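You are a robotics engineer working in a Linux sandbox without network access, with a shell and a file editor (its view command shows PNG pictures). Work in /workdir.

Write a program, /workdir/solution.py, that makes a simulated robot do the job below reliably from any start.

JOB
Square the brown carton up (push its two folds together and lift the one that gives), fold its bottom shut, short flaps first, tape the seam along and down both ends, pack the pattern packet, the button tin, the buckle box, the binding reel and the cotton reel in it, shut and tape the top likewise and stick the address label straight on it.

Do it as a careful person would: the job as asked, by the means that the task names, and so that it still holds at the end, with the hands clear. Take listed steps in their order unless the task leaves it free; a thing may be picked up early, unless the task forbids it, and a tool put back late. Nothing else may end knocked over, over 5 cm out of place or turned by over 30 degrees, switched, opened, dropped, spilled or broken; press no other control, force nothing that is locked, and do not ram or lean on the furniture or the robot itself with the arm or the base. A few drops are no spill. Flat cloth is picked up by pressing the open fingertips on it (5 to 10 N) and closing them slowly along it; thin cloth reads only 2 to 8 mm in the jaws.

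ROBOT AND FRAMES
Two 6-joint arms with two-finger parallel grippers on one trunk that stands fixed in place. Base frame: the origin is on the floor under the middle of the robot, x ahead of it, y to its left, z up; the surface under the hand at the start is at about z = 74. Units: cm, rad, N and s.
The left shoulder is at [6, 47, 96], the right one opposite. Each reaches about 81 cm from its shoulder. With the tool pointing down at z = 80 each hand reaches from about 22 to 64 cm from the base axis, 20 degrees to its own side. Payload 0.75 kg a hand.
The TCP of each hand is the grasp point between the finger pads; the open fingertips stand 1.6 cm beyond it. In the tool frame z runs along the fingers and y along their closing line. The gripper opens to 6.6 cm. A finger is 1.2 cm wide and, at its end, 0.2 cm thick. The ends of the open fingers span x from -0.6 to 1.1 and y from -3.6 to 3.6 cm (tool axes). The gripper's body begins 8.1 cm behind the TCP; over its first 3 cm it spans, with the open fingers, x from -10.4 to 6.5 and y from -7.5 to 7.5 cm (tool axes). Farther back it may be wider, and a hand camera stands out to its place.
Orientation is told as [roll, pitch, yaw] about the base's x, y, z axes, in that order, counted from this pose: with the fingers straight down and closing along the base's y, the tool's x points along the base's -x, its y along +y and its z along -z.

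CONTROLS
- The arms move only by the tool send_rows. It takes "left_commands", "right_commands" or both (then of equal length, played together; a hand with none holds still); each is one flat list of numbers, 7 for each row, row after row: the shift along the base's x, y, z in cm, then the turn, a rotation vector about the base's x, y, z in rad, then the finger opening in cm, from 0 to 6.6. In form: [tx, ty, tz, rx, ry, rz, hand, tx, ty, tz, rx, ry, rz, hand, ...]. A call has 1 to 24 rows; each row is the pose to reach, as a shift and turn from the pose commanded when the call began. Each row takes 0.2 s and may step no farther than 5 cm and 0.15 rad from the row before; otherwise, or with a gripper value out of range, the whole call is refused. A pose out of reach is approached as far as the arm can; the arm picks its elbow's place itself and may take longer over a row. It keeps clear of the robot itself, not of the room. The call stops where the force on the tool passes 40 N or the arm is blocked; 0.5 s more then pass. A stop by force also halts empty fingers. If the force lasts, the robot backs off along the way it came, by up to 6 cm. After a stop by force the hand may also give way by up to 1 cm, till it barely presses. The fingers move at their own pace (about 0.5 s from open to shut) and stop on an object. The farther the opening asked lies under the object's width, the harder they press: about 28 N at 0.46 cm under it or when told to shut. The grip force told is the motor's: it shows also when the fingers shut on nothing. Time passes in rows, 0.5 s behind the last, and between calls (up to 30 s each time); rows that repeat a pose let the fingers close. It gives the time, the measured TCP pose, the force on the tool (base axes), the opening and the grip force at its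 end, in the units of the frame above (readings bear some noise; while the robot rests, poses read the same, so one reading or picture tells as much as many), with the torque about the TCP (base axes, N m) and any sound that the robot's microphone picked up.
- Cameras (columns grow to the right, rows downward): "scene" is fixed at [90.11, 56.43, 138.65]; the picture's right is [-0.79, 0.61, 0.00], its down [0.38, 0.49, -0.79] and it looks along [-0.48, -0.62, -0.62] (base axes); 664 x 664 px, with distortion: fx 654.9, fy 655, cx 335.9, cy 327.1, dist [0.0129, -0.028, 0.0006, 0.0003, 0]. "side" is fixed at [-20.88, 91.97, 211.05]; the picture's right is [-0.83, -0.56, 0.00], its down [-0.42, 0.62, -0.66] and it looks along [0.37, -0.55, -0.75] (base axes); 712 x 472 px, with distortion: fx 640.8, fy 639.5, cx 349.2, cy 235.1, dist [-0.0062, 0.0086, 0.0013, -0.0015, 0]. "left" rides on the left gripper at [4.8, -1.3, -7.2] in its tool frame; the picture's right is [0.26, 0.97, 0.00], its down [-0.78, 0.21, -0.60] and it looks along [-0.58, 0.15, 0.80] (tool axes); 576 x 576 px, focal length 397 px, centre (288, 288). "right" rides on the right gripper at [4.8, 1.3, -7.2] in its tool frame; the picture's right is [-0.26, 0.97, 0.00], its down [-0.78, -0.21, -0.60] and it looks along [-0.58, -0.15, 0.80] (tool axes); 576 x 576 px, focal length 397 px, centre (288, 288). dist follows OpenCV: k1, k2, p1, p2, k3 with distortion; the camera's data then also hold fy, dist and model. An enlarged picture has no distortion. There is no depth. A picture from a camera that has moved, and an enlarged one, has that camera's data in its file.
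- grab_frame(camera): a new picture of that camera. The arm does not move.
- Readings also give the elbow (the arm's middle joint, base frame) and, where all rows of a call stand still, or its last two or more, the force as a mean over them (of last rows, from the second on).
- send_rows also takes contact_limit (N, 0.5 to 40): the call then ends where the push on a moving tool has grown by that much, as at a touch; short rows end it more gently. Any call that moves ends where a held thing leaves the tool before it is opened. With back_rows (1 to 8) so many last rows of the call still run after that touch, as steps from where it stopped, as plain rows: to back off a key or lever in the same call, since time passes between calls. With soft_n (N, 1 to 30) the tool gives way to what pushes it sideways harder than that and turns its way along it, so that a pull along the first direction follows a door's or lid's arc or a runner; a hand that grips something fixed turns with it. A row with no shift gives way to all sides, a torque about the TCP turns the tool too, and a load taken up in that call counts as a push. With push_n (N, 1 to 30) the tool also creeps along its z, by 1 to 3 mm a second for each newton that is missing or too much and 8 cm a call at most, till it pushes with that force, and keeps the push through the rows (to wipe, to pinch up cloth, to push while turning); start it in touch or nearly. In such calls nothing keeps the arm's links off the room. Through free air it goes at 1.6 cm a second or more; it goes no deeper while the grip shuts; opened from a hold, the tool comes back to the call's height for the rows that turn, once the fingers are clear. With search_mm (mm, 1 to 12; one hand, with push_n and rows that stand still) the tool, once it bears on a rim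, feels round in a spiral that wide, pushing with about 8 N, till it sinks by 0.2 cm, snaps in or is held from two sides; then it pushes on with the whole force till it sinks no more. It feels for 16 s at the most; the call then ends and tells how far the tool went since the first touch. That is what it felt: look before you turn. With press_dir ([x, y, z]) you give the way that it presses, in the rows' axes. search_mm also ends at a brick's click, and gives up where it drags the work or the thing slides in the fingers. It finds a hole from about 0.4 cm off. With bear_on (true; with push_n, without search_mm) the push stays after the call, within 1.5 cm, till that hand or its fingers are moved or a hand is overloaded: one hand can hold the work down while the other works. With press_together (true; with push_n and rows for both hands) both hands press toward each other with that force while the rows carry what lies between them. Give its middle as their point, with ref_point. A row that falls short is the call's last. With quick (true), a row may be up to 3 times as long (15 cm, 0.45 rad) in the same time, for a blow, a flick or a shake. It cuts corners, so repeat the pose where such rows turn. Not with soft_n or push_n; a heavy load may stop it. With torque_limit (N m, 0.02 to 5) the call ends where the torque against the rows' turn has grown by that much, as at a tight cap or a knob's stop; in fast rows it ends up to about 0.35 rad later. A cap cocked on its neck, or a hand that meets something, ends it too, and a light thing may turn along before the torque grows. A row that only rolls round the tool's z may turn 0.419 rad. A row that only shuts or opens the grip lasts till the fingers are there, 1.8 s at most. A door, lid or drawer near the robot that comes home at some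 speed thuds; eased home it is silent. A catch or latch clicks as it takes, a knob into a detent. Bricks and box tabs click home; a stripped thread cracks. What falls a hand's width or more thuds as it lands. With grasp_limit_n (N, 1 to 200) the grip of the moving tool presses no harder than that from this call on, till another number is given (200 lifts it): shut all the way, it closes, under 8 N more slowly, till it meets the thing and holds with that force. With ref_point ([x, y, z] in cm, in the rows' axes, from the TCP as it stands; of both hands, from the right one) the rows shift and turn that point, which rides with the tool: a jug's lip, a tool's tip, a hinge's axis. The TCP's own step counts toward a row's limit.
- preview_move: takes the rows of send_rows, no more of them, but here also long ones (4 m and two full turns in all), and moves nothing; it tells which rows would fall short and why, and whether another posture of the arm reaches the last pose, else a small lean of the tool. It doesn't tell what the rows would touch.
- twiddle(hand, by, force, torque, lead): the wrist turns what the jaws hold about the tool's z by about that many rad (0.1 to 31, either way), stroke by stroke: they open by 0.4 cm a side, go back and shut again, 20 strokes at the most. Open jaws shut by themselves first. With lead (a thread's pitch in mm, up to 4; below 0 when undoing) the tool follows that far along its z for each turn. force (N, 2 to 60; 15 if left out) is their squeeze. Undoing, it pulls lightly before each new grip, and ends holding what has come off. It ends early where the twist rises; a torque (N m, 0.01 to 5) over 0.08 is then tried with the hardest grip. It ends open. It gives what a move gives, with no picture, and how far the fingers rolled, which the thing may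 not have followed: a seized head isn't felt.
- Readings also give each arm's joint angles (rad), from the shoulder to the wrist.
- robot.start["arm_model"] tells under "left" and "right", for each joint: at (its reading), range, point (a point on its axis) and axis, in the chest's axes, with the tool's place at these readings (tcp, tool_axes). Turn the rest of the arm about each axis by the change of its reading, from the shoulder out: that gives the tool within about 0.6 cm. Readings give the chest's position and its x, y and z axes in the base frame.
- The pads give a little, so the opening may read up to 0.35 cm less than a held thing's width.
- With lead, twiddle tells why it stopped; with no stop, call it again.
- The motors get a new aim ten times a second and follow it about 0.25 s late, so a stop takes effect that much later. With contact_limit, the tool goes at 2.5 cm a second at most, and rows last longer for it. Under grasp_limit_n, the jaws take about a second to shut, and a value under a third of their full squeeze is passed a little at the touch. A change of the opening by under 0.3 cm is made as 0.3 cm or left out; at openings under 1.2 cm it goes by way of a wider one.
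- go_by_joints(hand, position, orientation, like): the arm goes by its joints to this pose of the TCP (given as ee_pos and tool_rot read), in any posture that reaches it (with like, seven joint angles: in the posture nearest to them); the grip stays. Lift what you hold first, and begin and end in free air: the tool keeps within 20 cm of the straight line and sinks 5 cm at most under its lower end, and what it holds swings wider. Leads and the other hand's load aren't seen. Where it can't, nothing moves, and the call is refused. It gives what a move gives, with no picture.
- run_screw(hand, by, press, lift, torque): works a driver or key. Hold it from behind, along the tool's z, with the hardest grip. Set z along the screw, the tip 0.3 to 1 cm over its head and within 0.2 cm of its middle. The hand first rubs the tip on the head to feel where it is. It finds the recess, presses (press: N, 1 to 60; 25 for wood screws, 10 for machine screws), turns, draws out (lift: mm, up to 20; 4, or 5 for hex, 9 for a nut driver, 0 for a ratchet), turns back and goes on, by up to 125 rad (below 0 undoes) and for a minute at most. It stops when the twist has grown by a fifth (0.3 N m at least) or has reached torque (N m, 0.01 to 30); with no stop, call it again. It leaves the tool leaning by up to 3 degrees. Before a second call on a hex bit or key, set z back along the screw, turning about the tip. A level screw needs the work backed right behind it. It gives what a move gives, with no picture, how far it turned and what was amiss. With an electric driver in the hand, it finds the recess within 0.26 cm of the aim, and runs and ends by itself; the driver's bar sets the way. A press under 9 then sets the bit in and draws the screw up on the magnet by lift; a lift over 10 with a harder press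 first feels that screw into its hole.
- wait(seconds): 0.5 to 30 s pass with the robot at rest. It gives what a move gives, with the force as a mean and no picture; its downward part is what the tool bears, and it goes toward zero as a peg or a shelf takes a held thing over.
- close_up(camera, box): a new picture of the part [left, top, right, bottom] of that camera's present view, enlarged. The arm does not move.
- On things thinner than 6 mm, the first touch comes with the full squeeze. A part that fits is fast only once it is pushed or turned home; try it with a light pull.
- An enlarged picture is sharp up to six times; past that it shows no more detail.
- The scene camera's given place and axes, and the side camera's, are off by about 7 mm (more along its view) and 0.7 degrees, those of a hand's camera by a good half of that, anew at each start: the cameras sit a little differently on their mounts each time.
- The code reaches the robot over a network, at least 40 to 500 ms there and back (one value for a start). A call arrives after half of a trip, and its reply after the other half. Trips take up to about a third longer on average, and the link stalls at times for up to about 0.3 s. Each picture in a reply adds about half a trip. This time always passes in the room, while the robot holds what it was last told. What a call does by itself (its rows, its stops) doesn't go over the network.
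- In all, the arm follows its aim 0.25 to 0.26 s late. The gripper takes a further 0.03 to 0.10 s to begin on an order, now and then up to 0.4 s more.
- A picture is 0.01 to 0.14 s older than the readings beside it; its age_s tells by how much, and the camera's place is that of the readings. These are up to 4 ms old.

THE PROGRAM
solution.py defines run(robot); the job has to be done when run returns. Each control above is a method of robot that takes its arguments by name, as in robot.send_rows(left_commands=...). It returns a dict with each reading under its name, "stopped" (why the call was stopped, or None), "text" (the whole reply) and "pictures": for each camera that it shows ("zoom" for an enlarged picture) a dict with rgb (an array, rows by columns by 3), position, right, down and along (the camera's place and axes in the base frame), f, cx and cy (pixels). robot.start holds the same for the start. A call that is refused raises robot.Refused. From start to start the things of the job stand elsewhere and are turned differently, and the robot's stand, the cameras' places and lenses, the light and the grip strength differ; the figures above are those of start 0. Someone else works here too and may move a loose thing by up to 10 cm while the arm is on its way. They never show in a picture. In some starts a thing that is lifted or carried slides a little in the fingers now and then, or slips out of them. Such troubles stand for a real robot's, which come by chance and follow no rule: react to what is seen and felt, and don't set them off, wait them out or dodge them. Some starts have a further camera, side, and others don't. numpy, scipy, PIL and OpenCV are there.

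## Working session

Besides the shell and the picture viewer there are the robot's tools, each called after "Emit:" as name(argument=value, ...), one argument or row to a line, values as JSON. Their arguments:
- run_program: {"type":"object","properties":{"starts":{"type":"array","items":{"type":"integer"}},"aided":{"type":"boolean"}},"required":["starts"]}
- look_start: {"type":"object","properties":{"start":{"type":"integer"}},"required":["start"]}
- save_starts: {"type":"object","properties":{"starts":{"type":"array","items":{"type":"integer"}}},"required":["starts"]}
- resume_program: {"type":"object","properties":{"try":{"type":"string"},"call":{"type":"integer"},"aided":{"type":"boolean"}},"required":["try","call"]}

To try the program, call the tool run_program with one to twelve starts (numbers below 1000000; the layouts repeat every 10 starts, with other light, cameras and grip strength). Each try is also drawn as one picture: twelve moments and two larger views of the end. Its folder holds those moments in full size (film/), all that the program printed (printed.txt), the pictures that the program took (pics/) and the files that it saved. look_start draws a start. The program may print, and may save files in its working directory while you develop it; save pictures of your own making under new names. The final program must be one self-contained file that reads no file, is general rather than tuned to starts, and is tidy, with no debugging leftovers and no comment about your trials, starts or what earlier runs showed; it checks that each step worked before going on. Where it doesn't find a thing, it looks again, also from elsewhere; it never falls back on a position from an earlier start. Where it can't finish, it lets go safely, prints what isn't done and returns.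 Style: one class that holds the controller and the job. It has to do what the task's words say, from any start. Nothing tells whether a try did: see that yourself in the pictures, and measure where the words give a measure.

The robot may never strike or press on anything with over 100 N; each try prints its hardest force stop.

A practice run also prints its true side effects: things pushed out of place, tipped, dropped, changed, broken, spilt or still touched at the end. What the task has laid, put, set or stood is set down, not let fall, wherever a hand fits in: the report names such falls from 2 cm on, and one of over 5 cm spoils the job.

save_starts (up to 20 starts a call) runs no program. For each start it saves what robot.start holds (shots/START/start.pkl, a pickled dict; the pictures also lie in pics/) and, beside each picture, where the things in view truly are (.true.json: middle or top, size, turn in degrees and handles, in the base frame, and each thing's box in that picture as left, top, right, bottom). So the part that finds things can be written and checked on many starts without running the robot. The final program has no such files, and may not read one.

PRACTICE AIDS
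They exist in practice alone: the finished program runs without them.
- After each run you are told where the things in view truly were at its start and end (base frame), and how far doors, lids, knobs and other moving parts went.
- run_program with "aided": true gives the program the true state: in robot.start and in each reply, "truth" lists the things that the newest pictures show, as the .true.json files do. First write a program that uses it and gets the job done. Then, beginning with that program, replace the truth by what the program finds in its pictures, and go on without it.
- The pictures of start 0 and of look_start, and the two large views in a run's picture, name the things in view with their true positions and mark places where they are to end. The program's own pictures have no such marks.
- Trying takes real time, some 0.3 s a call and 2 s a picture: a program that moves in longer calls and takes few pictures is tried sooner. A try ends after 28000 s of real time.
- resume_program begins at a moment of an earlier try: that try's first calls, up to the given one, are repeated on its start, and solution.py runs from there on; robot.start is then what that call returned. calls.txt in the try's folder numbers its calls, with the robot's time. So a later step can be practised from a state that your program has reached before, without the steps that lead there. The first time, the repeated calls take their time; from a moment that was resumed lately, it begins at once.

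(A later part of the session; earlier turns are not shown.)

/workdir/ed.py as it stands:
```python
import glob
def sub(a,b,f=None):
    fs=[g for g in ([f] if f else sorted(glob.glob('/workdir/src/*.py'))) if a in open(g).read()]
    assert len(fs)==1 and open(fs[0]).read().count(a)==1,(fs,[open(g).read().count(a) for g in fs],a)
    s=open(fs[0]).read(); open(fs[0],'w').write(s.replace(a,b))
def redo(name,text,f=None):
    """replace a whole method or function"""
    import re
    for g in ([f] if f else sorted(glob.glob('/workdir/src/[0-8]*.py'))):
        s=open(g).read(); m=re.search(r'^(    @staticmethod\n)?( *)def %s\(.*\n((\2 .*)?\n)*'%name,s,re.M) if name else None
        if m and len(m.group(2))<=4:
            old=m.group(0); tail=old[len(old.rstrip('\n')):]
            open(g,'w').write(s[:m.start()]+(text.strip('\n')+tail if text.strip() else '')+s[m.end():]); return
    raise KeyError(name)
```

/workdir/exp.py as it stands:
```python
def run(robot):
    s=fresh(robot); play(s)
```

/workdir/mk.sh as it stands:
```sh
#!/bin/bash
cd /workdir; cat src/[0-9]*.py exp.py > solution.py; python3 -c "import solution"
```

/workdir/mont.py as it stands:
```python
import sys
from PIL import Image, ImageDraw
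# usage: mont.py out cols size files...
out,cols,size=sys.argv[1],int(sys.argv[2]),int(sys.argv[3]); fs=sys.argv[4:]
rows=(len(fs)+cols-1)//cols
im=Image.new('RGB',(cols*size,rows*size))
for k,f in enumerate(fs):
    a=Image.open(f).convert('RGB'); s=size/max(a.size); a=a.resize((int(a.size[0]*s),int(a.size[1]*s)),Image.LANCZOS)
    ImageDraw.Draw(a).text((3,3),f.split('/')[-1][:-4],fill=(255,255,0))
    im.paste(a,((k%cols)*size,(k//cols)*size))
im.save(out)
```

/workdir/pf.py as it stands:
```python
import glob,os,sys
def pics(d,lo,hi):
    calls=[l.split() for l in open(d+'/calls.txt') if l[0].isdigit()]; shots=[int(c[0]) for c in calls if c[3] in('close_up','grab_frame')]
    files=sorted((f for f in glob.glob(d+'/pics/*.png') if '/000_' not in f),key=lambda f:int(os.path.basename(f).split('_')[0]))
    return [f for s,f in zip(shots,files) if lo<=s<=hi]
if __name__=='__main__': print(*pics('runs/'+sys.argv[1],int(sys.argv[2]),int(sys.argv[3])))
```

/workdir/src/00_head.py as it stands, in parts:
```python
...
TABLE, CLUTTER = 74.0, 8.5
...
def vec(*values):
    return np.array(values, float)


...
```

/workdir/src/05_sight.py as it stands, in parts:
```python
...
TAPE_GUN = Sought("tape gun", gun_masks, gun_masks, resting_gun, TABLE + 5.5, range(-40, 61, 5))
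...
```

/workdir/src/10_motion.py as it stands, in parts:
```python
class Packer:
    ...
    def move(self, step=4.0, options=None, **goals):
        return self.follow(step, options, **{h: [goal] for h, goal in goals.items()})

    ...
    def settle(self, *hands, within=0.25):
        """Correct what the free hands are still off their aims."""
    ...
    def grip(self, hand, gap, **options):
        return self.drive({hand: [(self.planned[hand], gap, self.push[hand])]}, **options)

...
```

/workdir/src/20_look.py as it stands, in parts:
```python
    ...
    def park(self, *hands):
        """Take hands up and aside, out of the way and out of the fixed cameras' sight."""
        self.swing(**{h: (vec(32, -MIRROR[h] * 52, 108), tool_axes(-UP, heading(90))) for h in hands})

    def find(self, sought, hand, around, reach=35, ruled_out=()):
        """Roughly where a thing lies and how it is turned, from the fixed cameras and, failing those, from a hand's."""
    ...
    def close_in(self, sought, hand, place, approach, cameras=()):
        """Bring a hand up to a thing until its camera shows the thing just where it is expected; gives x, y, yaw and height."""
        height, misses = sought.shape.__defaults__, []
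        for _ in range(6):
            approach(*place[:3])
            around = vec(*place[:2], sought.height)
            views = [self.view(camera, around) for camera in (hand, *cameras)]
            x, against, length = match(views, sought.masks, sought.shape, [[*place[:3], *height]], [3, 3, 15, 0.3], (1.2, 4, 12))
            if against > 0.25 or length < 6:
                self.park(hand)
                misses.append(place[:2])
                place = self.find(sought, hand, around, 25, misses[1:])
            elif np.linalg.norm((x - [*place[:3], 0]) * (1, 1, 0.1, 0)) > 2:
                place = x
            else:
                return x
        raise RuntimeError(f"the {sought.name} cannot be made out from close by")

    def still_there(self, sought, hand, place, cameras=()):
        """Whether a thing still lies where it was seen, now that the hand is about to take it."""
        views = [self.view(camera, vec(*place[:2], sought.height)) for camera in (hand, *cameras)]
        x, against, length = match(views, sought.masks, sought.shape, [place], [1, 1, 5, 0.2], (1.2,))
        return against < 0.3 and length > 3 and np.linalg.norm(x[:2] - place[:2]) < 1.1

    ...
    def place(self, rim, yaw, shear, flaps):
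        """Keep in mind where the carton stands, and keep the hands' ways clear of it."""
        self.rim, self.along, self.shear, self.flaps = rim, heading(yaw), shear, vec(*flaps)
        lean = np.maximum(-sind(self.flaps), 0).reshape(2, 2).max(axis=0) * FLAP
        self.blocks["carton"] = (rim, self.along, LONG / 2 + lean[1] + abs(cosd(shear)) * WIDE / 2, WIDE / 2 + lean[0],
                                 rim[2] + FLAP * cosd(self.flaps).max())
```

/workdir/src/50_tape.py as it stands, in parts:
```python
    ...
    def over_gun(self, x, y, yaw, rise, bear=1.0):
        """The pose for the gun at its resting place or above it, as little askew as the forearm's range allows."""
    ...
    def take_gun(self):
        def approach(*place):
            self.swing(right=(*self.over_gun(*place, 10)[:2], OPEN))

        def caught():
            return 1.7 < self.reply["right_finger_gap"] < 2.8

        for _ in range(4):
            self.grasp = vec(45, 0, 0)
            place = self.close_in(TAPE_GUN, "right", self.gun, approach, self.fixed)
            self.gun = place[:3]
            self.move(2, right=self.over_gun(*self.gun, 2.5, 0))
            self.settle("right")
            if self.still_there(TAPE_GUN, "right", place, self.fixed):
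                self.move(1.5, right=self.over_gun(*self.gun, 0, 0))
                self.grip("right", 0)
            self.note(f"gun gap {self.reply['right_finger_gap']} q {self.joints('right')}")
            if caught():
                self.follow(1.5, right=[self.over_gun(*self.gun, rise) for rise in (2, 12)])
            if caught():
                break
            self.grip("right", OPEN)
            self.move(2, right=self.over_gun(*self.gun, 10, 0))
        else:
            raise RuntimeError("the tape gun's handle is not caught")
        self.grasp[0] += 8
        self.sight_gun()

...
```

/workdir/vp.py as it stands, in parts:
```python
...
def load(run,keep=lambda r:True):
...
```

```bash
cd /workdir && export PYTHONPATH=/workdir:$PYTHONPATH; python3 - <<'E'
import json,glob,pickle
print([t['name'] for f in glob.glob(f'shots/0/pics/*.true.json') for t in json.load(open(f))['things']][:60])
out={}
for d in sorted(glob.glob('runs/07[12]_*')):
    f=open(d+'/views.pkl','rb')
    S=int(d.split('start')[1])%10
    while True:
        try: r=pickle.load(f)
        except EOFError: break
        g=r['truth'].get('red tape gun')
        if g and r['tag']=='resting_gun':
            out.setdefault(S,(g['centre'],g['yaw'])); break
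print(out); pickle.dump(out,open('guns.pkl','wb'))
E
sed -i "s/T=\[t for f in glob.*$/T=dict(zip(('centre','yaw'),pickle.load(open('guns.pkl','rb'))[S]))/" t73.py; time python3 t73.py
```

```text
['brown carton', 'pattern packet', 'brown carton inside', 'button tin', 'buckle box', 'binding reel', 'cotton reel', 'address label', 'brown carton back bottom flap', 'brown carton back wall', 'brown carton front bottom flap', 'brown carton left bottom flap', 'brown carton left wall', 'goods board', 'brown carton back top flap', 'brown carton front top flap', 'brown carton', 'pattern packet', 'brown carton inside', 'button tin', 'buckle box', 'binding reel', 'cotton reel', 'address label', 'brown carton back bottom flap', 'brown carton back wall', 'brown carton front bottom flap', 'brown carton left bottom flap', 'brown carton left wall', 'goods board', 'brown carton back top flap', 'brown carton front top flap', 'brown carton', 'pattern packet', 'brown carton inside', 'button tin', 'buckle box', 'binding reel', 'cotton reel', 'address label', 'brown carton back bottom flap', 'brown carton back wall', 'brown carton front bottom flap', 'brown carton left bottom flap', 'brown carton left wall', 'goods board', 'brown carton back top flap', 'brown carton front top flap', 'brown carton', 'pattern packet', 'brown carton inside', 'button tin', 'buckle box', 'binding reel', 'cotton reel', 'address label', 'brown carton back bottom flap', 'brown carton back wall', 'brown carton front bottom flap', 'brown carton left bottom flap']
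{6: ([51.2, -28.6, 77.8], 14.0), 1: ([48.7, -37.7, 77.8], 9.0), 2: ([40.8, -26.8, 77.8], 5.0), 3: ([44.7, -32.8, 77.8], 10.0), 4: ([46.7, -33.8, 77.8], 7.0), 5: ([48.6, -26.7, 77.8], 9.0), 7: ([44.1, -35.1, 77.8], 10.0), 8: ([44.0, -26.5, 77.8], 11.0), 9: ([43.4, -42.2, 77.8], 9.0), 0: ([47.1, -40.0, 77.8], 6.0)}
067 120 2  1.2,-1/0.59 1.2,-1/0.59 |067 121 2  0.7,1/0.53 0.7,1/0.53 |067 122 2  0.8,-5/0.28 0.8,-5/0.28 |067 123 2  0.3,0/0.88 0.3,0/0.92 |067 124 2  1.2,-2/0.53 1.2,-2/0.53 |067 125 2  0.6,1/0.58 0.6,1/0.58 |067 126 2  1.7,1/0.68 1.7,1/0.68 |067 127 2  1.2,0/0.57 0.6,0/0.73 |067 128 2  0.5,-1/0.77 0.5,-1/0.77 |067 129 2  0.4,1/0.55 0.4,1/0.55 |067 134 2  0.7,-2/0.56 0.7,-2/0.56 |067 136 2  0.6,-4/0.18 0.6,-4/0.18 |068 122 2  0.4,-5/0.28 0.4,-5/0.28 |068 130 2  0.8,-6/0.35 0.6,-1/0.34 |068 132 2  0.4,0/0.57 0.4,0/0.57 |068 136 2  0.7,-4/0.18 0.7,-4/0.18 |068 137 2  0.6,-5/0.40 0.6,-5/0.40 |068 139 2  0.9,-4/0.09 0.9,-4/0.09 |068 140 2  1.2,-1/0.74 0.8,-6/0.81 |068 141 2  0.7,1/0.47 0.7,1/0.47 |068 143 2  0.7,-5/0.22 0.7,-5/0.22 |068 144 2  1.2,-2/0.42 1.2,-2/0.42 |068 145 2  0.3,-4/0.33 0.3,-4/0.33 |068 148 2  0.5,-1/0.55 0.5,-1/0.55 |069 122 2  0.4,-5/0.26 0.4,-5/0.26 |069 130 2  1.2,-6/0.36 1.2,-6/0.36 |069 140 2  1.2,-6/0.73 1.2,-1/0.81 |069 150 2  0.8,-1/0.64 0.8,-1/0.64 |069 153 2  0.3,0/0.70 0.7,0/0.74 |069 157 2  0.6,0/0.42 0.6,0/0.42 |069 160 2  0.8,-1/0.63 0.8,-1/0.63 |069 168 2  0.5,-1/0.54 0.5,-1/0.54 |070 140 2  1.2,-6/0.72 1.2,-1/0.82 |070 150 2  0.8,-1/0.63 0.8,-1/0.63 |070 171 2  1.4,1/0.38 1.4,1/0.38 |070 172 2  0.8,0/0.43 0.8,0/0.43 |070 173 2  0.8,0/0.43 0.8,0/0.43 |070 174 2  1.2,-2/0.31 1.2,-2/0.31 |070 175 2  1.0,-4/0.27 0.8,-4/0.28 |070 176 2  1.1,1/0.43 1.1,1/0.43 |070 177 2  1.1,-5/0.01 0.9,-5/0.01 |070 178 2  0.0,-1/0.53 0.0,-1/0.53 |070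 179 2  0.4,1/0.52 0.4,-4/0.50 |070 180 2  0.6,-1/0.45 0.6,-1/0.45 |071 176 2  0.6,-4/0.41 0.6,-4/0.41 |071 181 2  0.7,-4/0.30 0.7,-4/0.30 |071 182 2  0.4,0/0.59 0.4,0/0.59 |071 183 2  0.8,0/0.79 0.8,0/0.79 |071 184 2  1.4,-2/0.24 1.4,-2/0.24 |071 185 2  1.0,-4/0.13 0.8,-4/0.13 |071 186 2  1.3,1/0.50 1.3,1/0.50 |071 187 2  0.7,-5/0.30 0.7,-5/0.30 |071 188 2  0.0,-1/0.38 0.0,-1/0.38 |071 189 2  0.5,-4/0.57 0.5,-4/0.57 |071 190 2  0.5,-6/0.26 0.5,-6/0.26 |071 200 2  0.1,4/0.84 0.5,-1/0.87 |072 187 2  0.4,-5/0.29 0.4,-5/0.29 |072 191 2  0.7,1/0.57 0.7,1/0.57 |072 192 2  0.8,0/0.49 0.8,0/0.49 |072 193 2  8.5,-50/0.53 5.4,20/0.14 |072 194 2  0.7,-2/0.44 0.7,-2/0.44 |072 195 2  0.7,-4/0.56 0.7,-4/0.56 |072 196 2  1.1,-4/0.39 1.1,-4/0.39 |072 197 2  0.4,-5/0.40 0.4,-5/0.40 |072 198 2  1.0,-1/0.33 1.0,-1/0.33 |072 199 2  0.5,-4/0.57 0.5,-4/0.57 |072 200 2  0.1,4/0.84 0.5,-1/0.88 |072 201 2  1.4,1/0.58 1.4,1/0.58 |
real	0m27.197s
user	0m26.917s
sys	0m0.158s
```

```bash
cd /workdir && export PYTHONPATH=/workdir:$PYTHONPATH; cat > /tmp/e.py <<'E'
from ed import *
sub('''            approach(*place[:3])
            around = vec(*place[:2], sought.height)
''','''            approach(*place[:3])
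            around, bumped = vec(*place[:2], sought.height), self.reply["stopped"]
''')
sub('''            if against > 0.25 or length < 6:
                self.park(hand)''','''            if bumped or against > 0.25 or length < 6:
                self.park(hand)''')
sub('''            self.move(2, right=self.over_gun(*self.gun, 2.5, 0))
            self.settle("right")
            if self.still_there(TAPE_GUN, "right", place, self.fixed):
                self.move(1.5, right=self.over_gun(*self.gun, 0, 0))
                self.grip("right", 0)
''','''            self.move(2, right=self.over_gun(*self.gun, 2.5, 0))
            if not self.reply["stopped"]:
                self.settle("right")
                if self.still_there(TAPE_GUN, "right", place, self.fixed):
                    self.move(1.5, right=self.over_gun(*self.gun, 0, 0))
                    self.grip("right", 0)
''')
sub('''            self.move(2, right=self.over_gun(*self.gun, 10, 0))
        else:''','''            self.move(2, right=self.over_gun(*self.gun, 10, 0))
            self.park("right")
            self.gun = self.find(TAPE_GUN, "right", vec(*self.gun[:2], TABLE), 25)
        else:''')
E
python3 /tmp/e.py && ./mk.sh; sed -n '/square the carton/,$p' runs/072_start200/log.txt | cut -c1-230; grep -h -A8 -m1 "fold the bottom" runs/072_start19[1-5]/log.txt | cut -c1-200
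```

```text
== #40 square the carton up t78 real190
#42 search tape gun [ 47. -40.  10.] 0.84
#44 fit [40.6 -3.2 83.2] v2 0.01 L103 
#44 gaps [40.6 -3.2 83.2] 2.1 -> [39.  -2.8 82. ] 0.9 gun [ 47. -40.  10.]
#51 fit [39.  -2.6 82.2] v2 0.00 L94 
#51 gaps [39.  -2.6 82.2] 0.9 -> [38.6 -2.6 82.2] 0.9 gun [ 47. -40.  10.]
#54 fit [39.  -2.6 82.1] v2 0.00 L75 err[-0.2 -0.2 -0.2 -0.6  0. ] th=2 C[38.2 -9.9 74.8] y83
  !! #57 square_up:969 stopped in row 4 (right hand): the force on the tool passed its limit at 45 N (the reading
#57 landed 74.26 74.25 5.4 8.0
#61 lifted 0.41 0.75 37.08 36.22
#64 over le[ 0.8  1.  -0. ]F[-11  21   5] re[ 1.  -0.8  0.3]F[ -5 -16  10] th=135 C[39.  -8.9 91. ] y81
#68 free le[-0.1  0.1 -0.1]F[ 6 -3 -4] re[-0.1  0.1 -0.4]F[6 4 0] th=68 C[39.3 -4.2 81.5] y83
#73 fit [39.6 -1.6 82.5 67.6] v2 0.01 L74 
#77 pinched le[ 0.2  0.2 -0.1]F[ 0  0 -5] re[ 0.  -0.2  0.3]F[ 1  0 -1] th=68 B[b-6] C[37.8 -3.9 83.4] y82 TILT78
#79 up le[0.2 0.1 0.5]F[-10  12  -1] re[ 0.  -0.2  0.3]F[ 2  0 -1] th=75 C[36.4 -2.  86.8] y101
#84 fit [ 36.3  -2.5 100.2 105.4   1.5   1.8  -0.4  -2.6] v2 0.00 L112 err[ 0.1 -0.3  0.  -0.4 -0. ] th=75 C[36.2 -2.2 86.6] y101
== #84 fold the bottom shut t156 real345
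#87 anchor gap 0.24
#89 fit [ 36.2  -2.4 100.1 105.3   2.9  -0.6  -2.5  -3.3] v2 0.00 L94 err[ 0.  -0.2 -0.1  0.2 -0.1] th=75 C[36.1 -2.2 86.8] y100
#94 30 le[-0.2 -0.   0.2]F[ 1 -1  4] re[ 0.3 -0.4  0.1]F[ -4 -10   0] th=90 B[r31] C[36.1 -0.2 86.7] y100
#96 90 le[1.8 0.9 0.1]F[7 1 4] re[-0.6  0.6  2.2]F[-6 -6 22] th=80 B[f-4 b-24 r70] C[38.5  0.9 86.6] y111
  !! #97 fold_short:1090 stopped in row 4 (right hand): the force on the tool passed its limit at 45 N (the reading
#98 over le[2.1 1.1 0.1]F[ 0  0 -1] re[0. 0. 0.]F[-8 -7 31] th=81 B[f-2 b-24 r73] C[38.8  1.1 86.6] y109
#100 let le[2.  1.  0.2]F[ 0 -1  0] re[-0.4  0.1  0. ]F[ 0  1 -4] th=84 B[b-13 r40] T[f2] C[38.4  0.5 86.4] y103
#104 fit [ 38.3   0.2 103.8  96.7   3.2   0.1  -1.6  36.1] v2 0.02 L65 err[-0.1 -0.4  0.   0.4  0.7] th=84 B[b-13 r40] T[f2] C[38.4  0.5 86.6] y103
#108 30 le[2.  1.  0.1]F[0 0 1] re[-0.7  0.5 -0. ]F[-6 -7 -2] th=84 B[b-13 r41] C[38.4  0.5 86.6] y103
#110 90 le[4.6 2.5 0.1]F[ 8  4 -1] re[-0.7  0.7  2.5]F[-7 -7 23] th=76 B[f-5 b-32 r69] C[41.5  2.3 86.6] y113
  !! #111 fold_short:1090 stopped in row 6 (right hand): the force on the tool passed its limit at 45 N (the reading
#112 over le[5.6 2.9 0.1]F[ 1 -1  2] re[0. 0. 0.]F[-6 -6  2] th=78 B[f-3 b-30 r70] C[42.2  2.8 86.6] y112
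#114 let le[5.1 2.6 0.2]F[ 1 -1  0] re[ 0.1  0.1 -0.2]F[-1  0 -4] th=82 B[f-2 b-15 r40] C[41.7  2.4 86.6] y107
#118 fit [ 41.5   1.8 108.9 100.5  -1.1  -1.8  -1.7  37.5] v2 0.03 L67 err[-0.2 -0.6  0.   1.7  2.2] th=82 B[f-2 b-15 r40] C[41.7  2.4 86.6] y107
#122 30 le[5.2 2.7 0.1]F[0 0 1] re[-0.7  0.6 -0.2]F[-9 -8 -2] th=82 B[f-2 b-15 r43] C[41.7  2.4 86.6] y107
  MOVED #123 pattern packet [46.6 19.2 75.9] [46.8 20.3 75.9] near27
  MOVED #123 button tin [51.6 28.  76.1] [51.8 29.2 76.1] near35
  MOVED #123 buckle box [42.8 28.6 76. ] [43.  29.7 76. ] near33
  MOVED #123 binding reel [52.2 36.5 76. ] [52.3 37.7 76. ] near41
  MOVED #123 cotton reel [43.4 37.1 77.4] [43.5 38.2 77.4] near39
#124 90 le[8.  4.6 0.1]F[ 7  3 -1] re[-0.8  0.6  2.7]F[-6 -7 22] th=74 B[f-8 b-33 r66] T[f-3] C[44.9  4.6 86.4] y115
  !! #125 fold_short:1090 stopped in row 5 (right hand): the force on the tool passed its limit at 45 N (the reading
#126 over le[8.6 4.7 0.1]F[ 1 -2  2] re[0. 0. 0.]F[-8 -8  0] th=75 B[f-4 b-28 r66] T[f-4] C[45.1  4.8 86.3] y114
#128 let le[8.2 4.4 0.2]F[ 0 -2  1] re[-0.1  0.1 -0.4]F[ 0  0 -4] th=79 B[f-3 b-16 r40] C[44.8  4.3 86.6] y110
#132 fit [ 44.8   3.8 110.1 101.6 -15.4  -1.2  -3.3  38.3] v2 0.01 L83 err[-0.  -0.5  0.   0.2  0.7] th=79 B[f-3 b-16 r40] C[44.8  4.3 86.6] y110
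TROUBLE fold the bottom shut RuntimeError('a short flap does not stay folded') ['fold_bottom:1204']
  MOVED #135 goods board [46.9 27.9 74.4] [47.6 31.9 74.4] near42
== #81 fold the bottom shut t146 real328
#84 anchor gap 0.22
#86 fit [ 39.9   1.5 100.5 105.9  -0.9   1.2  -1.    0.5] v2 0.00 L107 err[-0.5  0.1 -0.1  0.7  0.5] th=75 C[40.4  1.4 86.7] y100
#90 30 le[ 0.1 -0.  -0.3]F[2 0 4] re[ 0.  -0.1 -0.1]F[ -7 -11   0] th=92 B[r32] C[40.3  3.6 86.6] y100
#92 90 le[ 1.   0.5 -0.3]F[0 3 1] re[-0.8  0.6 -0.3]F[6 7 5] th=87 B[f-2 b-2 r94] T[f-2] C[41.2  4.  86.6] y103
#94 over le[ 0.8  0.4 -0.3]F[1 2 1] re[-0.4  0.6  0.4]F[ 3 10 10] th=87 B[f-2 r128] C[41.2  3.7 86.5] y102
#96 let le[ 0.5  0.2 -0.2]F[-1  2  3] re[ 0.  -0.1 -0.1]F[ 0  0 -4] th=87 B[r69] T[f2] C[41.1  3.5 86.7] y102
#99 fit [ 40.3   3.7 102.   93.7  -0.4   1.4  -1.9  65.4] v2 0.01 L73 err[-0.5  0.2 -0.1  0.7  0.5] th=87 B[r69] T[f2] C[40.8  3.4 86.8] y101
#103 fit [ 40.7   3.7 101.9  93.4  -0.2   1.7  -1.6  65.3] v2 0.00 L89 err[-0.3  0.2  0.   0.6  0.2] th=87 B[r69] T[f2] C[41.   3.5 86.6] y101
--
== #80 fold the bottom shut t142 real298
#83 anchor gap 0.22
#85 fit [ 39.8   2.4  98.7 106.7   0.7   1.3  -1.8   0.4] v2 0.00 L97 err[ 0.5  0.5 -0.   1.   0.3] th=74 C[39.3  1.9 86.7] y98
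#89 30 le[-0.1 -0.1 -0.1]F[0 2 5] re[ 0.1 -0.3 -0.1]F[ -7 -12   0] th=96 B[r28] C[39.2  4.8 86.6] y98
#91 90 le[ 0.6  0.3 -0.1]F[0 1 3] re[-0.3  0.3 -0.8]F[7 9 2] th=87 B[r100] C[40.1  4.6 86.6] y101
#93 over le[ 0.6  0.2 -0.1]F[1 0 3] re[-0.1  0.6  0.7]F[ 4 10 11] th=87 B[r128] C[40.1  4.4 86.6] y101
#95 let le[ 0.4  0.1 -0.1]F[1 1 5] re[ 0.2 -0.1 -0.1]F[ 0  0 -5] th=87 B[r70] C[39.9  4.2 86.7] y100
#98 fit [ 40.3   4.8 100.3  92.9   0.2   2.1   0.   66.5] v2 0.00 L79 err[ 0.4  0.6 -0.1  0.6 -0.2] th=87 B[r70] C[39.9  4.2 86.7] y100
#102 fit [ 40.4   4.8 100.3  92.8   0.1   2.4  -1.4  66.3] v2 0.00 L104 err[ 0.4  0.6  0.   0.6 -0.3] th=87 B[r70] C[40.   4.2 86.6] y100
--
== #80 fold the bottom shut t153 real311
#83 anchor gap 0.22
#85 fit [ 40.4   1.9 102.9 105.9  -0.8  -0.    1.1   0.3] v2 0.01 L77 err[ 0.1 -0.5  0.  -0.4  0.8] th=75 C[40.3  2.4 86.6] y103
#89 30 le[-0.1 -0.1 -0.2]F[1 0 4] re[ 0.2 -0.2 -0.1]F[ -6 -11   0] th=88 B[r34] C[40.   4.2 86.6] y103
#91 90 le[ 0.8  0.5 -0.2]F[-1  5  2] re[-0.7  0.6 -0.3]F[6 8 4] th=87 B[b-2 r96] T[f-2] C[40.9  5.1 86.5] y107
#93 over le[ 0.6  0.3 -0.2]F[0 3 0] re[-0.4  0.5  0.4]F[ 1  9 10] th=87 B[r128] C[40.7  4.6 86.6] y105
#95 let le[ 0.3  0.2 -0.3]F[-1  3  2] re[-0.  -0.1 -0.1]F[ 1  1 -4] th=87 B[r69] T[f2] C[40.4  4.5 86.7] y104
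#98 fit [ 40.7   3.9 104.3  93.9   0.4   0.9  -0.8  66. ] v2 0.02 L80 err[ 0.3 -0.5 -0.  -0.2  0.7] th=87 B[r69] T[f2] C[40.4  4.4 86.7] y104
#102 fit [ 40.8   4.  104.3  93.6  -6.4   2.    0.4  66. ] v2 0.02 L75 err[ 0.3 -0.5  0.  -0.2  0.4] th=87 B[r69] T[f2] C[40.6  4.5 86.6] y104
--
== #79 fold the bottom shut t154 real322
#82 anchor gap 0.23
#84 fit [ 39.8   2.1 100.7 106.3  -1.3  -0.4   0.8   0.8] v2 0.00 L96 err[-0.3 -0.4  0.  -0.6  1. ] th=75 C[40.1  2.5 86.6] y101
#88 30 le[-0.1 -0.2 -0.1]F[ 0 -1  4] re[ 0.1 -0.1 -0.1]F[ -8 -12  -1] th=90 B[r32] C[39.8  4.5 86.6] y101
#90 90 le[ 0.6  0.2 -0.1]F[1 2 1] re[-0.5  0.4 -0.5]F[6 8 4] th=87 B[b-2 r96] C[40.7  4.9 86.6] y104
#92 over le[ 0.4  0.1 -0.1]F[2 0 0] re[-0.2  0.5  0.4]F[ 2  8 11] th=87 B[b-2 r128] C[40.5  4.7 86.6] y104
#94 let le[ 0.3  0.1 -0.1]F[1 2 3] re[-0.1  0.  -0.2]F[ 0  1 -5] th=87 B[r69] T[f2] C[40.4  4.5 86.7] y103
#97 fit [ 40.1   4.1 102.2  94.3  -1.1   1.8   0.8  67.1] v2 0.00 L80 err[-0.3 -0.4 -0.1 -0.8  1.1] th=87 B[r69] T[f2] C[40.4  4.5 86.7] y103
#101 fit [ 40.1   4.2 102.1  94.1  -1.4   2.6   0.9  66.6] v2 0.00 L92 err[-0.3 -0.3  0.  -0.8  0.9] th=87 B[r69] T[f2] C[40.4  4.5 86.6] y103
--
== #76 fold the bottom shut t145 real294
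#79 anchor gap 0.26
#81 fit [ 40.    2.   98.8 106.5  -0.   -0.5  -0.3   2.1] v2 0.01 L43 err[-0.4 -0.4 -0.1 -1.3  0.8] th=74 C[40.4  2.4 86.7] y100
#86 30 le[-0.2 -0.  -0.2]F[-1  1  3] re[ 0.1 -0.1  0. ]F[ -7 -11  -1] th=89 B[r30] C[40.1  4.4 86.6] y99
#88 90 le[ 1.   0.7 -0.1]F[2 4 2] re[-0.6  0.8  0.4]F[4 6 8] th=87 B[f-2 b-2 r88] T[f-2] C[41.5  5.7 86.7] y105
#90 over le[ 0.7  0.4 -0.1]F[1 1 1] re[-0.2  0.6  0.6]F[ 1  8 12] th=87 B[r127] C[41.2  4.9 86.5] y101
#92 let le[ 0.2  0.2 -0.1]F[0 1 2] re[ 0.2  0.  -0. ]F[ 0  0 -4] th=87 B[r69] T[f4] C[40.7  4.5 86.8] y100
#95 fit [40.4  4.3 99.8 94.6  0.1  1.6 -0.8 65.6] v2 0.03 L39 err[-0.3 -0.2 -0.2 -0.8  1.4] th=87 B[r69] T[f4] C[40.8  4.5 86.9] y101
#99 fit [41.   4.4 99.7 92.4  0.2  2.1  1.8 66.6] v2 0.01 L82 err[-0.2 -0.2  0.  -0.9 -0.8] th=87 B[r69] C[41.2  4.6 86.6] y101
```

```bash
cd /workdir && export PYTHONPATH=/workdir:$PYTHONPATH; python3 mont.py v/m.png 4 400 $(python3 pf.py 072_start200 93 100) $(python3 pf.py 072_start191 89 96); for d in runs/0[67]*; do grep -H -m1 -A5 "anchor gap" $d/log.txt 2>/dev/null | grep -E " (30|90) le" | head -2 | sed -E 's/.*start([0-9]+).*#[0-9]+ (30|90) le(\[[^]]*\]).*th=([0-9]+) B(\[[^]]*\]).*C\[ *([-0-9.]+) +([-0-9.]+).*/\1 \2 \3 \4 \5 \6,\7/' | tr '\n' ' '; echo; done | grep . | tail -75
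```

```text
120 30 [-0.   0.1 -0.1] 81 [b-3 r34] 39.2,1.1 
121 30 [ 0.1  0.1 -0.2] 95 [r29] 40.3,4.8 121 90 [ 0.8  0.5 -0.2] 87 [f-2 b-2 r95] 41.3,4.8 
122 30 [-0.1 -0.2 -0.2] 90 [r32] 39.3,3.5 122 90 [ 1.   0.4 -0.2] 87 [b-2 r94] 40.6,4.3 
123 30 [-0.1 -0.  -0.2] 93 [r31] 39.4,5. 123 90 [ 0.7  0.4 -0.2] 87 [f-2 b-2 r96] 40.2,5.2 
124 30 [ 0.1 -0.1  0. ] 90 [r31] 39.7,4.5 124 90 [0.6 0.1 0. ] 87 [f-2 b-2 r96] 40.4,4.8 
125 30 [-0.2 -0.   0.1] 91 [r27] 40.,4.1 125 90 [0.9 0.5 0.1] 87 [f-2 b-2 r95] 41.3,4.8 
126 30 [ 0.1 -0.2 -0.1] 93 [r34] 40.1,3.4 126 90 [ 0.8  0.2 -0.1] 87 [f-3 b-2 r98] 41.1,3.6 
127 30 [ 0.1  0.  -0.1] 91 [r32] 40.1,4.7 127 90 [ 0.5  0.3 -0.1] 87 [r103] 40.6,4.7 
128 30 [ 0.1 -0.1 -0. ] 91 [r30] 40.1,4.9 128 90 [ 0.9  0.3 -0. ] 87 [f-2 b-2 r95] 41.1,5.2 
129 30 [ 0.1 -0.1  0. ] 93 [r28] 40.5,4.8 129 90 [0.7 0.3 0. ] 87 [b-2 r96] 41.5,5. 
134 30 [-0.   0.  -0.2] 92 [r29] 39.6,4.7 134 90 [ 0.8  0.5 -0.2] 87 [f-2 b-2 r94] 40.7,5. 
136 30 [ 0.2 -0.2 -0.2] 89 [r30] 40.4,3.2 136 90 [ 0.8  0.2 -0.2] 87 [f-2 b-2 r94] 41.2,3.6 
122 30 [ 0.3  0.1 -0.3] 91 [r31] 40.,4.2 122 90 [ 1.2  0.4 -0.3] 87 [b-2 r95] 41.3,4.5 
130 30 [ 0.1  0.  -0.2] 89 [r38] 40.1,3.8 130 90 [ 0.8  0.4 -0.2] 87 [b-2 r99] 40.9,4.3 
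132 30 [-0.  -0.1 -0.1] 93 [r29] 39.7,3.9 132 90 [ 0.8  0.4 -0.1] 87 [f-2 r98] 40.7,4.2 
136 30 [ 0.1  0.1 -0.1] 83 [b-2 r34] 39.8,2.9 136 90 [ 1.3  0.7 -0. ] 87 [f-2 r89] 41.2,4.7 
137 30 [ 0.   0.1 -0.2] 95 [r29] 39.7,4.9 137 90 [ 1.   0.7 -0.2] 87 [f-3 b-2 r94] 40.9,5. 
139 30 [ 0.  -0.  -0.2] 88 [r30] 40.2,4.2 139 90 [ 0.8  0.3 -0.2] 87 [b-2 r96] 41.1,4.8 
140 30 [-0.1 -0.1 -0. ] 92 [r31] 36.3,-0.4 140 90 [ 0.7  0.2 -0. ] 87 [r94] 37.1,-0.3 
141 30 [ 0.1 -0.1  0.1] 91 [r32] 40.3,3.4 141 90 [0.7 0.3 0.1] 87 [r97] 41.1,3.7 
143 30 [ 0.1 -0.   0.1] 91 [r32] 39.3,4.6 143 90 [0.8 0.4 0. ] 87 [f-2 b-2 r98] 40.1,4.9 
144 30 [ 0.1  0.  -0.2] 84 [r32] 40.2,3. 144 90 [ 1.   0.5 -0.2] 87 [f-2 b-2 r96] 40.9,4.3 
145 30 [-0.1  0.  -0.1] 94 [r24] 39.7,5.2 145 90 [ 0.9  0.6 -0.1] 87 [f-2 r96] 41.1,5.5 
148 30 [-0.1 -0.2  0.1] 90 [r31] 40.,4.1 148 90 [0.7 0.3 0.1] 87 [b-2 r95] 41.,4.8 
122 30 [ 0.3  0.1 -0.3] 90 [r31] 40.2,4.3 122 90 [ 1.3  0.6 -0.3] 87 [b-2 r94] 41.3,5. 
130 30 [ 0.  -0.  -0.2] 89 [r36] 40.,3.9 130 90 [ 0.9  0.5 -0.3] 87 [b-2 r99] 41.,4.5 
140 30 [ 0.   0.1 -0.2] 90 [r32] 36.7,-0.1 140 90 [ 0.8  0.4 -0.2] 87 [b-2 r92] 37.5,0.3 
150 30 [-0.3  0.1 -0.3] 90 [r31] 36.2,-0.2 150 90 [ 1.1  0.7 -0.2] 86 [f-2 b-8 r74] 37.7,0.5 
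153 30 [-0.2 -0.  -0.2] 88 [r33] 39.4,3.9 153 90 [ 0.7  0.5 -0.2] 87 [b-2 r94] 40.4,4.7 
157 30 [ 0.  -0.1  0. ] 95 [r28] 39.5,4.3 157 90 [0.6 0.3 0. ] 87 [r99] 40.3,4.1 
160 30 [-0.   0.1 -0.2] 90 [r33] 36.6,-0.2 160 90 [ 1.7  0.9 -0.2] 84 [f-3 b-12 r73] 38.5,0.8 
168 30 [-0.1 -0.  -0.3] 89 [r29] 40.2,4.1 168 90 [ 0.6  0.3 -0.3] 87 [f-2 b-2 r95] 41.,4.6 
140 30 [ 0.1 -0.   0.1] 89 [r33] 36.5,-0.1 140 90 [0.9 0.3 0.1] 87 [b-2 r93] 37.4,0.3 
150 30 [-0.   0.2 -0.2] 89 [r34] 36.2,0.1 150 90 [ 0.7  0.6 -0.2] 87 [f-2 b-2 r89] 36.9,0.6 
171 30 [ 0.   0.1 -0.4] 93 [r30] 40.2,3.7 171 90 [ 1.   0.7 -0.4] 87 [f-3 b-2 r96] 41.5,4.1 
172 30 [ 0.2 -0.2 -0.1] 91 [r29] 39.5,4. 172 90 [ 1.3  0.5 -0.1] 87 [f-2 b-2 r92] 40.7,4.7 
173 30 [ 0.1  0.  -0.1] 90 [r33] 39.5,4.5 173 90 [ 0.7  0.4 -0.1] 87 [f-2 b-2 r95] 40.3,4.9 
174 30 [-0.2 -0.1 -0.1] 95 [r30] 39.5,5.3 174 90 [ 0.4  0.3 -0.1] 87 [f-2 r99] 40.4,5.2 
175 30 [-0.2 -0.  -0.3] 92 [r31] 39.6,4.4 175 90 [ 0.5  0.4 -0.3] 87 [b-2 r98] 40.5,4.7 
176 30 [-0.1  0.1  0. ] 93 [r28] 39.8,3.7 176 90 [ 0.7  0.6 -0. ] 87 [f-2 r98] 40.8,4. 
177 30 [-0.1 -0.  -0.3] 95 [r25] 39.3,4.8 177 90 [ 0.7  0.4 -0.3] 87 [r98] 40.2,4.7 
178 30 [ 0.  -0.1 -0. ] 92 [r30] 39.7,4.8 178 90 [ 0.9  0.5 -0.1] 87 [f-2 b-2 r94] 40.8,5.2 
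179 30 [0.2 0.3 0.1] 95 [r23] 40.9,5. 179 90 [1.1 0.8 0.1] 87 [f-2 b-2 r94] 42.2,5.2 
180 30 [-0.4  0.  -0.1] 90 [r33] 35.9,-0. 180 90 [ 0.6  0.5 -0.1] 87 [f-2 b-2 r95] 36.9,0.4 
176 30 [-0.1  0.3 -0.2] 93 [r30] 39.5,4. 176 90 [ 0.6  0.7 -0.2] 87 [r98] 40.4,4.1 
181 30 [-0.   0.  -0.2] 92 [r31] 40.1,4.3 181 90 [ 0.5  0.3 -0.2] 87 [f-2 r99] 40.7,4.4 
182 30 [ 0.1 -0.  -0. ] 91 [r30] 39.6,3.9 182 90 [ 0.8  0.3 -0. ] 87 [f-3 r97] 40.6,4.2 
183 30 [ 0.1  0.1 -0. ] 92 [r32] 39.6,4.7 183 90 [1.  0.5 0. ] 87 [f-3 b-2 r94] 40.6,5.1 
184 30 [ 0.1  0.1 -0.2] 84 [r30] 40.6,3.7 184 90 [ 2.   1.4 -0.3] 87 [f-3 b-2 r86] 42.4,6.9 
185 30 [ 0.  -0.1 -0.1] 91 [r28] 39.8,4.4 185 90 [ 1.   0.6 -0.1] 87 [f-3 b-2 r97] 41.,4.9 
186 30 [ 0.1 -0.1 -0.1] 88 [r32] 40.5,3.3 186 90 [ 0.7  0.3 -0.1] 87 [f-2 b-2 r98] 41.1,4. 
187 30 [ 0.  -0.  -0.1] 91 [r30] 40.,3.7 187 90 [ 0.9  0.5 -0.1] 87 [f-3 b-2 r95] 41.,4.2 
188 30 [-0.1 -0.2 -0.2] 89 [r31] 40.2,3.9 188 90 [ 0.7  0.3 -0.2] 87 [f-2 b-2 r97] 41.2,4.5 
189 30 [-0.  -0.1 -0.3] 88 [r32] 40.6,3.8 189 90 [ 1.   0.4 -0.3] 87 [f-2 b-2 r96] 41.7,4.7 
190 30 [ 0.1  0.1 -0.1] 89 [f-2 r35] 39.7,3.5 190 90 [ 1.1  0.7 -0.2] 87 [f-3 b-2 r98] 40.8,4.2 
200 30 [-0.2 -0.  -0.2] 91 [r32] 36.2,-0. 200 90 [ 1.7  0.9 -0.2] 85 [f-4 b-10 r74] 38.1,1.1 
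187 30 [-0.  -0.  -0.2] 96 [r24] 39.5,4.7 187 90 [ 0.8  0.5 -0.2] 87 [f-3 r97] 40.6,4.5 
191 30 [ 0.1 -0.  -0.3] 92 [r32] 40.3,3.6 191 90 [ 1.   0.5 -0.3] 87 [f-2 b-2 r94] 41.2,4. 
192 30 [-0.1 -0.1 -0.1] 96 [r28] 39.2,4.8 192 90 [ 0.6  0.3 -0.1] 87 [r100] 40.1,4.6 
193 30 [-0.1 -0.1 -0.2] 88 [r34] 40.,4.2 193 90 [ 0.8  0.5 -0.2] 87 [b-2 r96] 40.9,5.1 
194 30 [-0.1 -0.2 -0.1] 90 [r32] 39.8,4.5 194 90 [ 0.6  0.2 -0.1] 87 [b-2 r96] 40.7,4.9 
195 30 [-0.2 -0.  -0.2] 89 [r30] 40.1,4.4 195 90 [ 1.   0.7 -0.1] 87 [f-2 b-2 r88] 41.5,5.7 
196 30 [ 0.   0.  -0.2] 91 [r29] 40.2,3.6 196 90 [ 1.   0.5 -0.2] 87 [f-3 b-2 r95] 41.4,4.1 
197 30 [-0.  -0.1 -0. ] 97 [r25] 38.8,4.3 197 90 [ 0.7  0.3 -0.1] 90 [f-2 r101] 39.9,4.2 
198 30 [-0.1  0.1 -0.2] 90 [r33] 40.2,4.6 198 90 [ 0.5  0.4 -0.2] 87 [b-2 r100] 40.9,4.9 
199 30 [ 0.2  0.2 -0.2] 92 [r29] 40.4,3.3 199 90 [ 0.5  0.5 -0.2] 87 [r98] 41.,3.4 
200 30 [-0.2 -0.   0.2] 90 [r31] 36.1,-0.2 200 90 [1.8 0.9 0.1] 80 [f-4 b-24 r70] 38.5,0.9 
201 30 [-0.1  0.  -0.2] 95 [r26] 40.1,4.8 201 90 [ 0.7  0.4 -0.1] 87 [f-2 r101] 41.,4.8 
```

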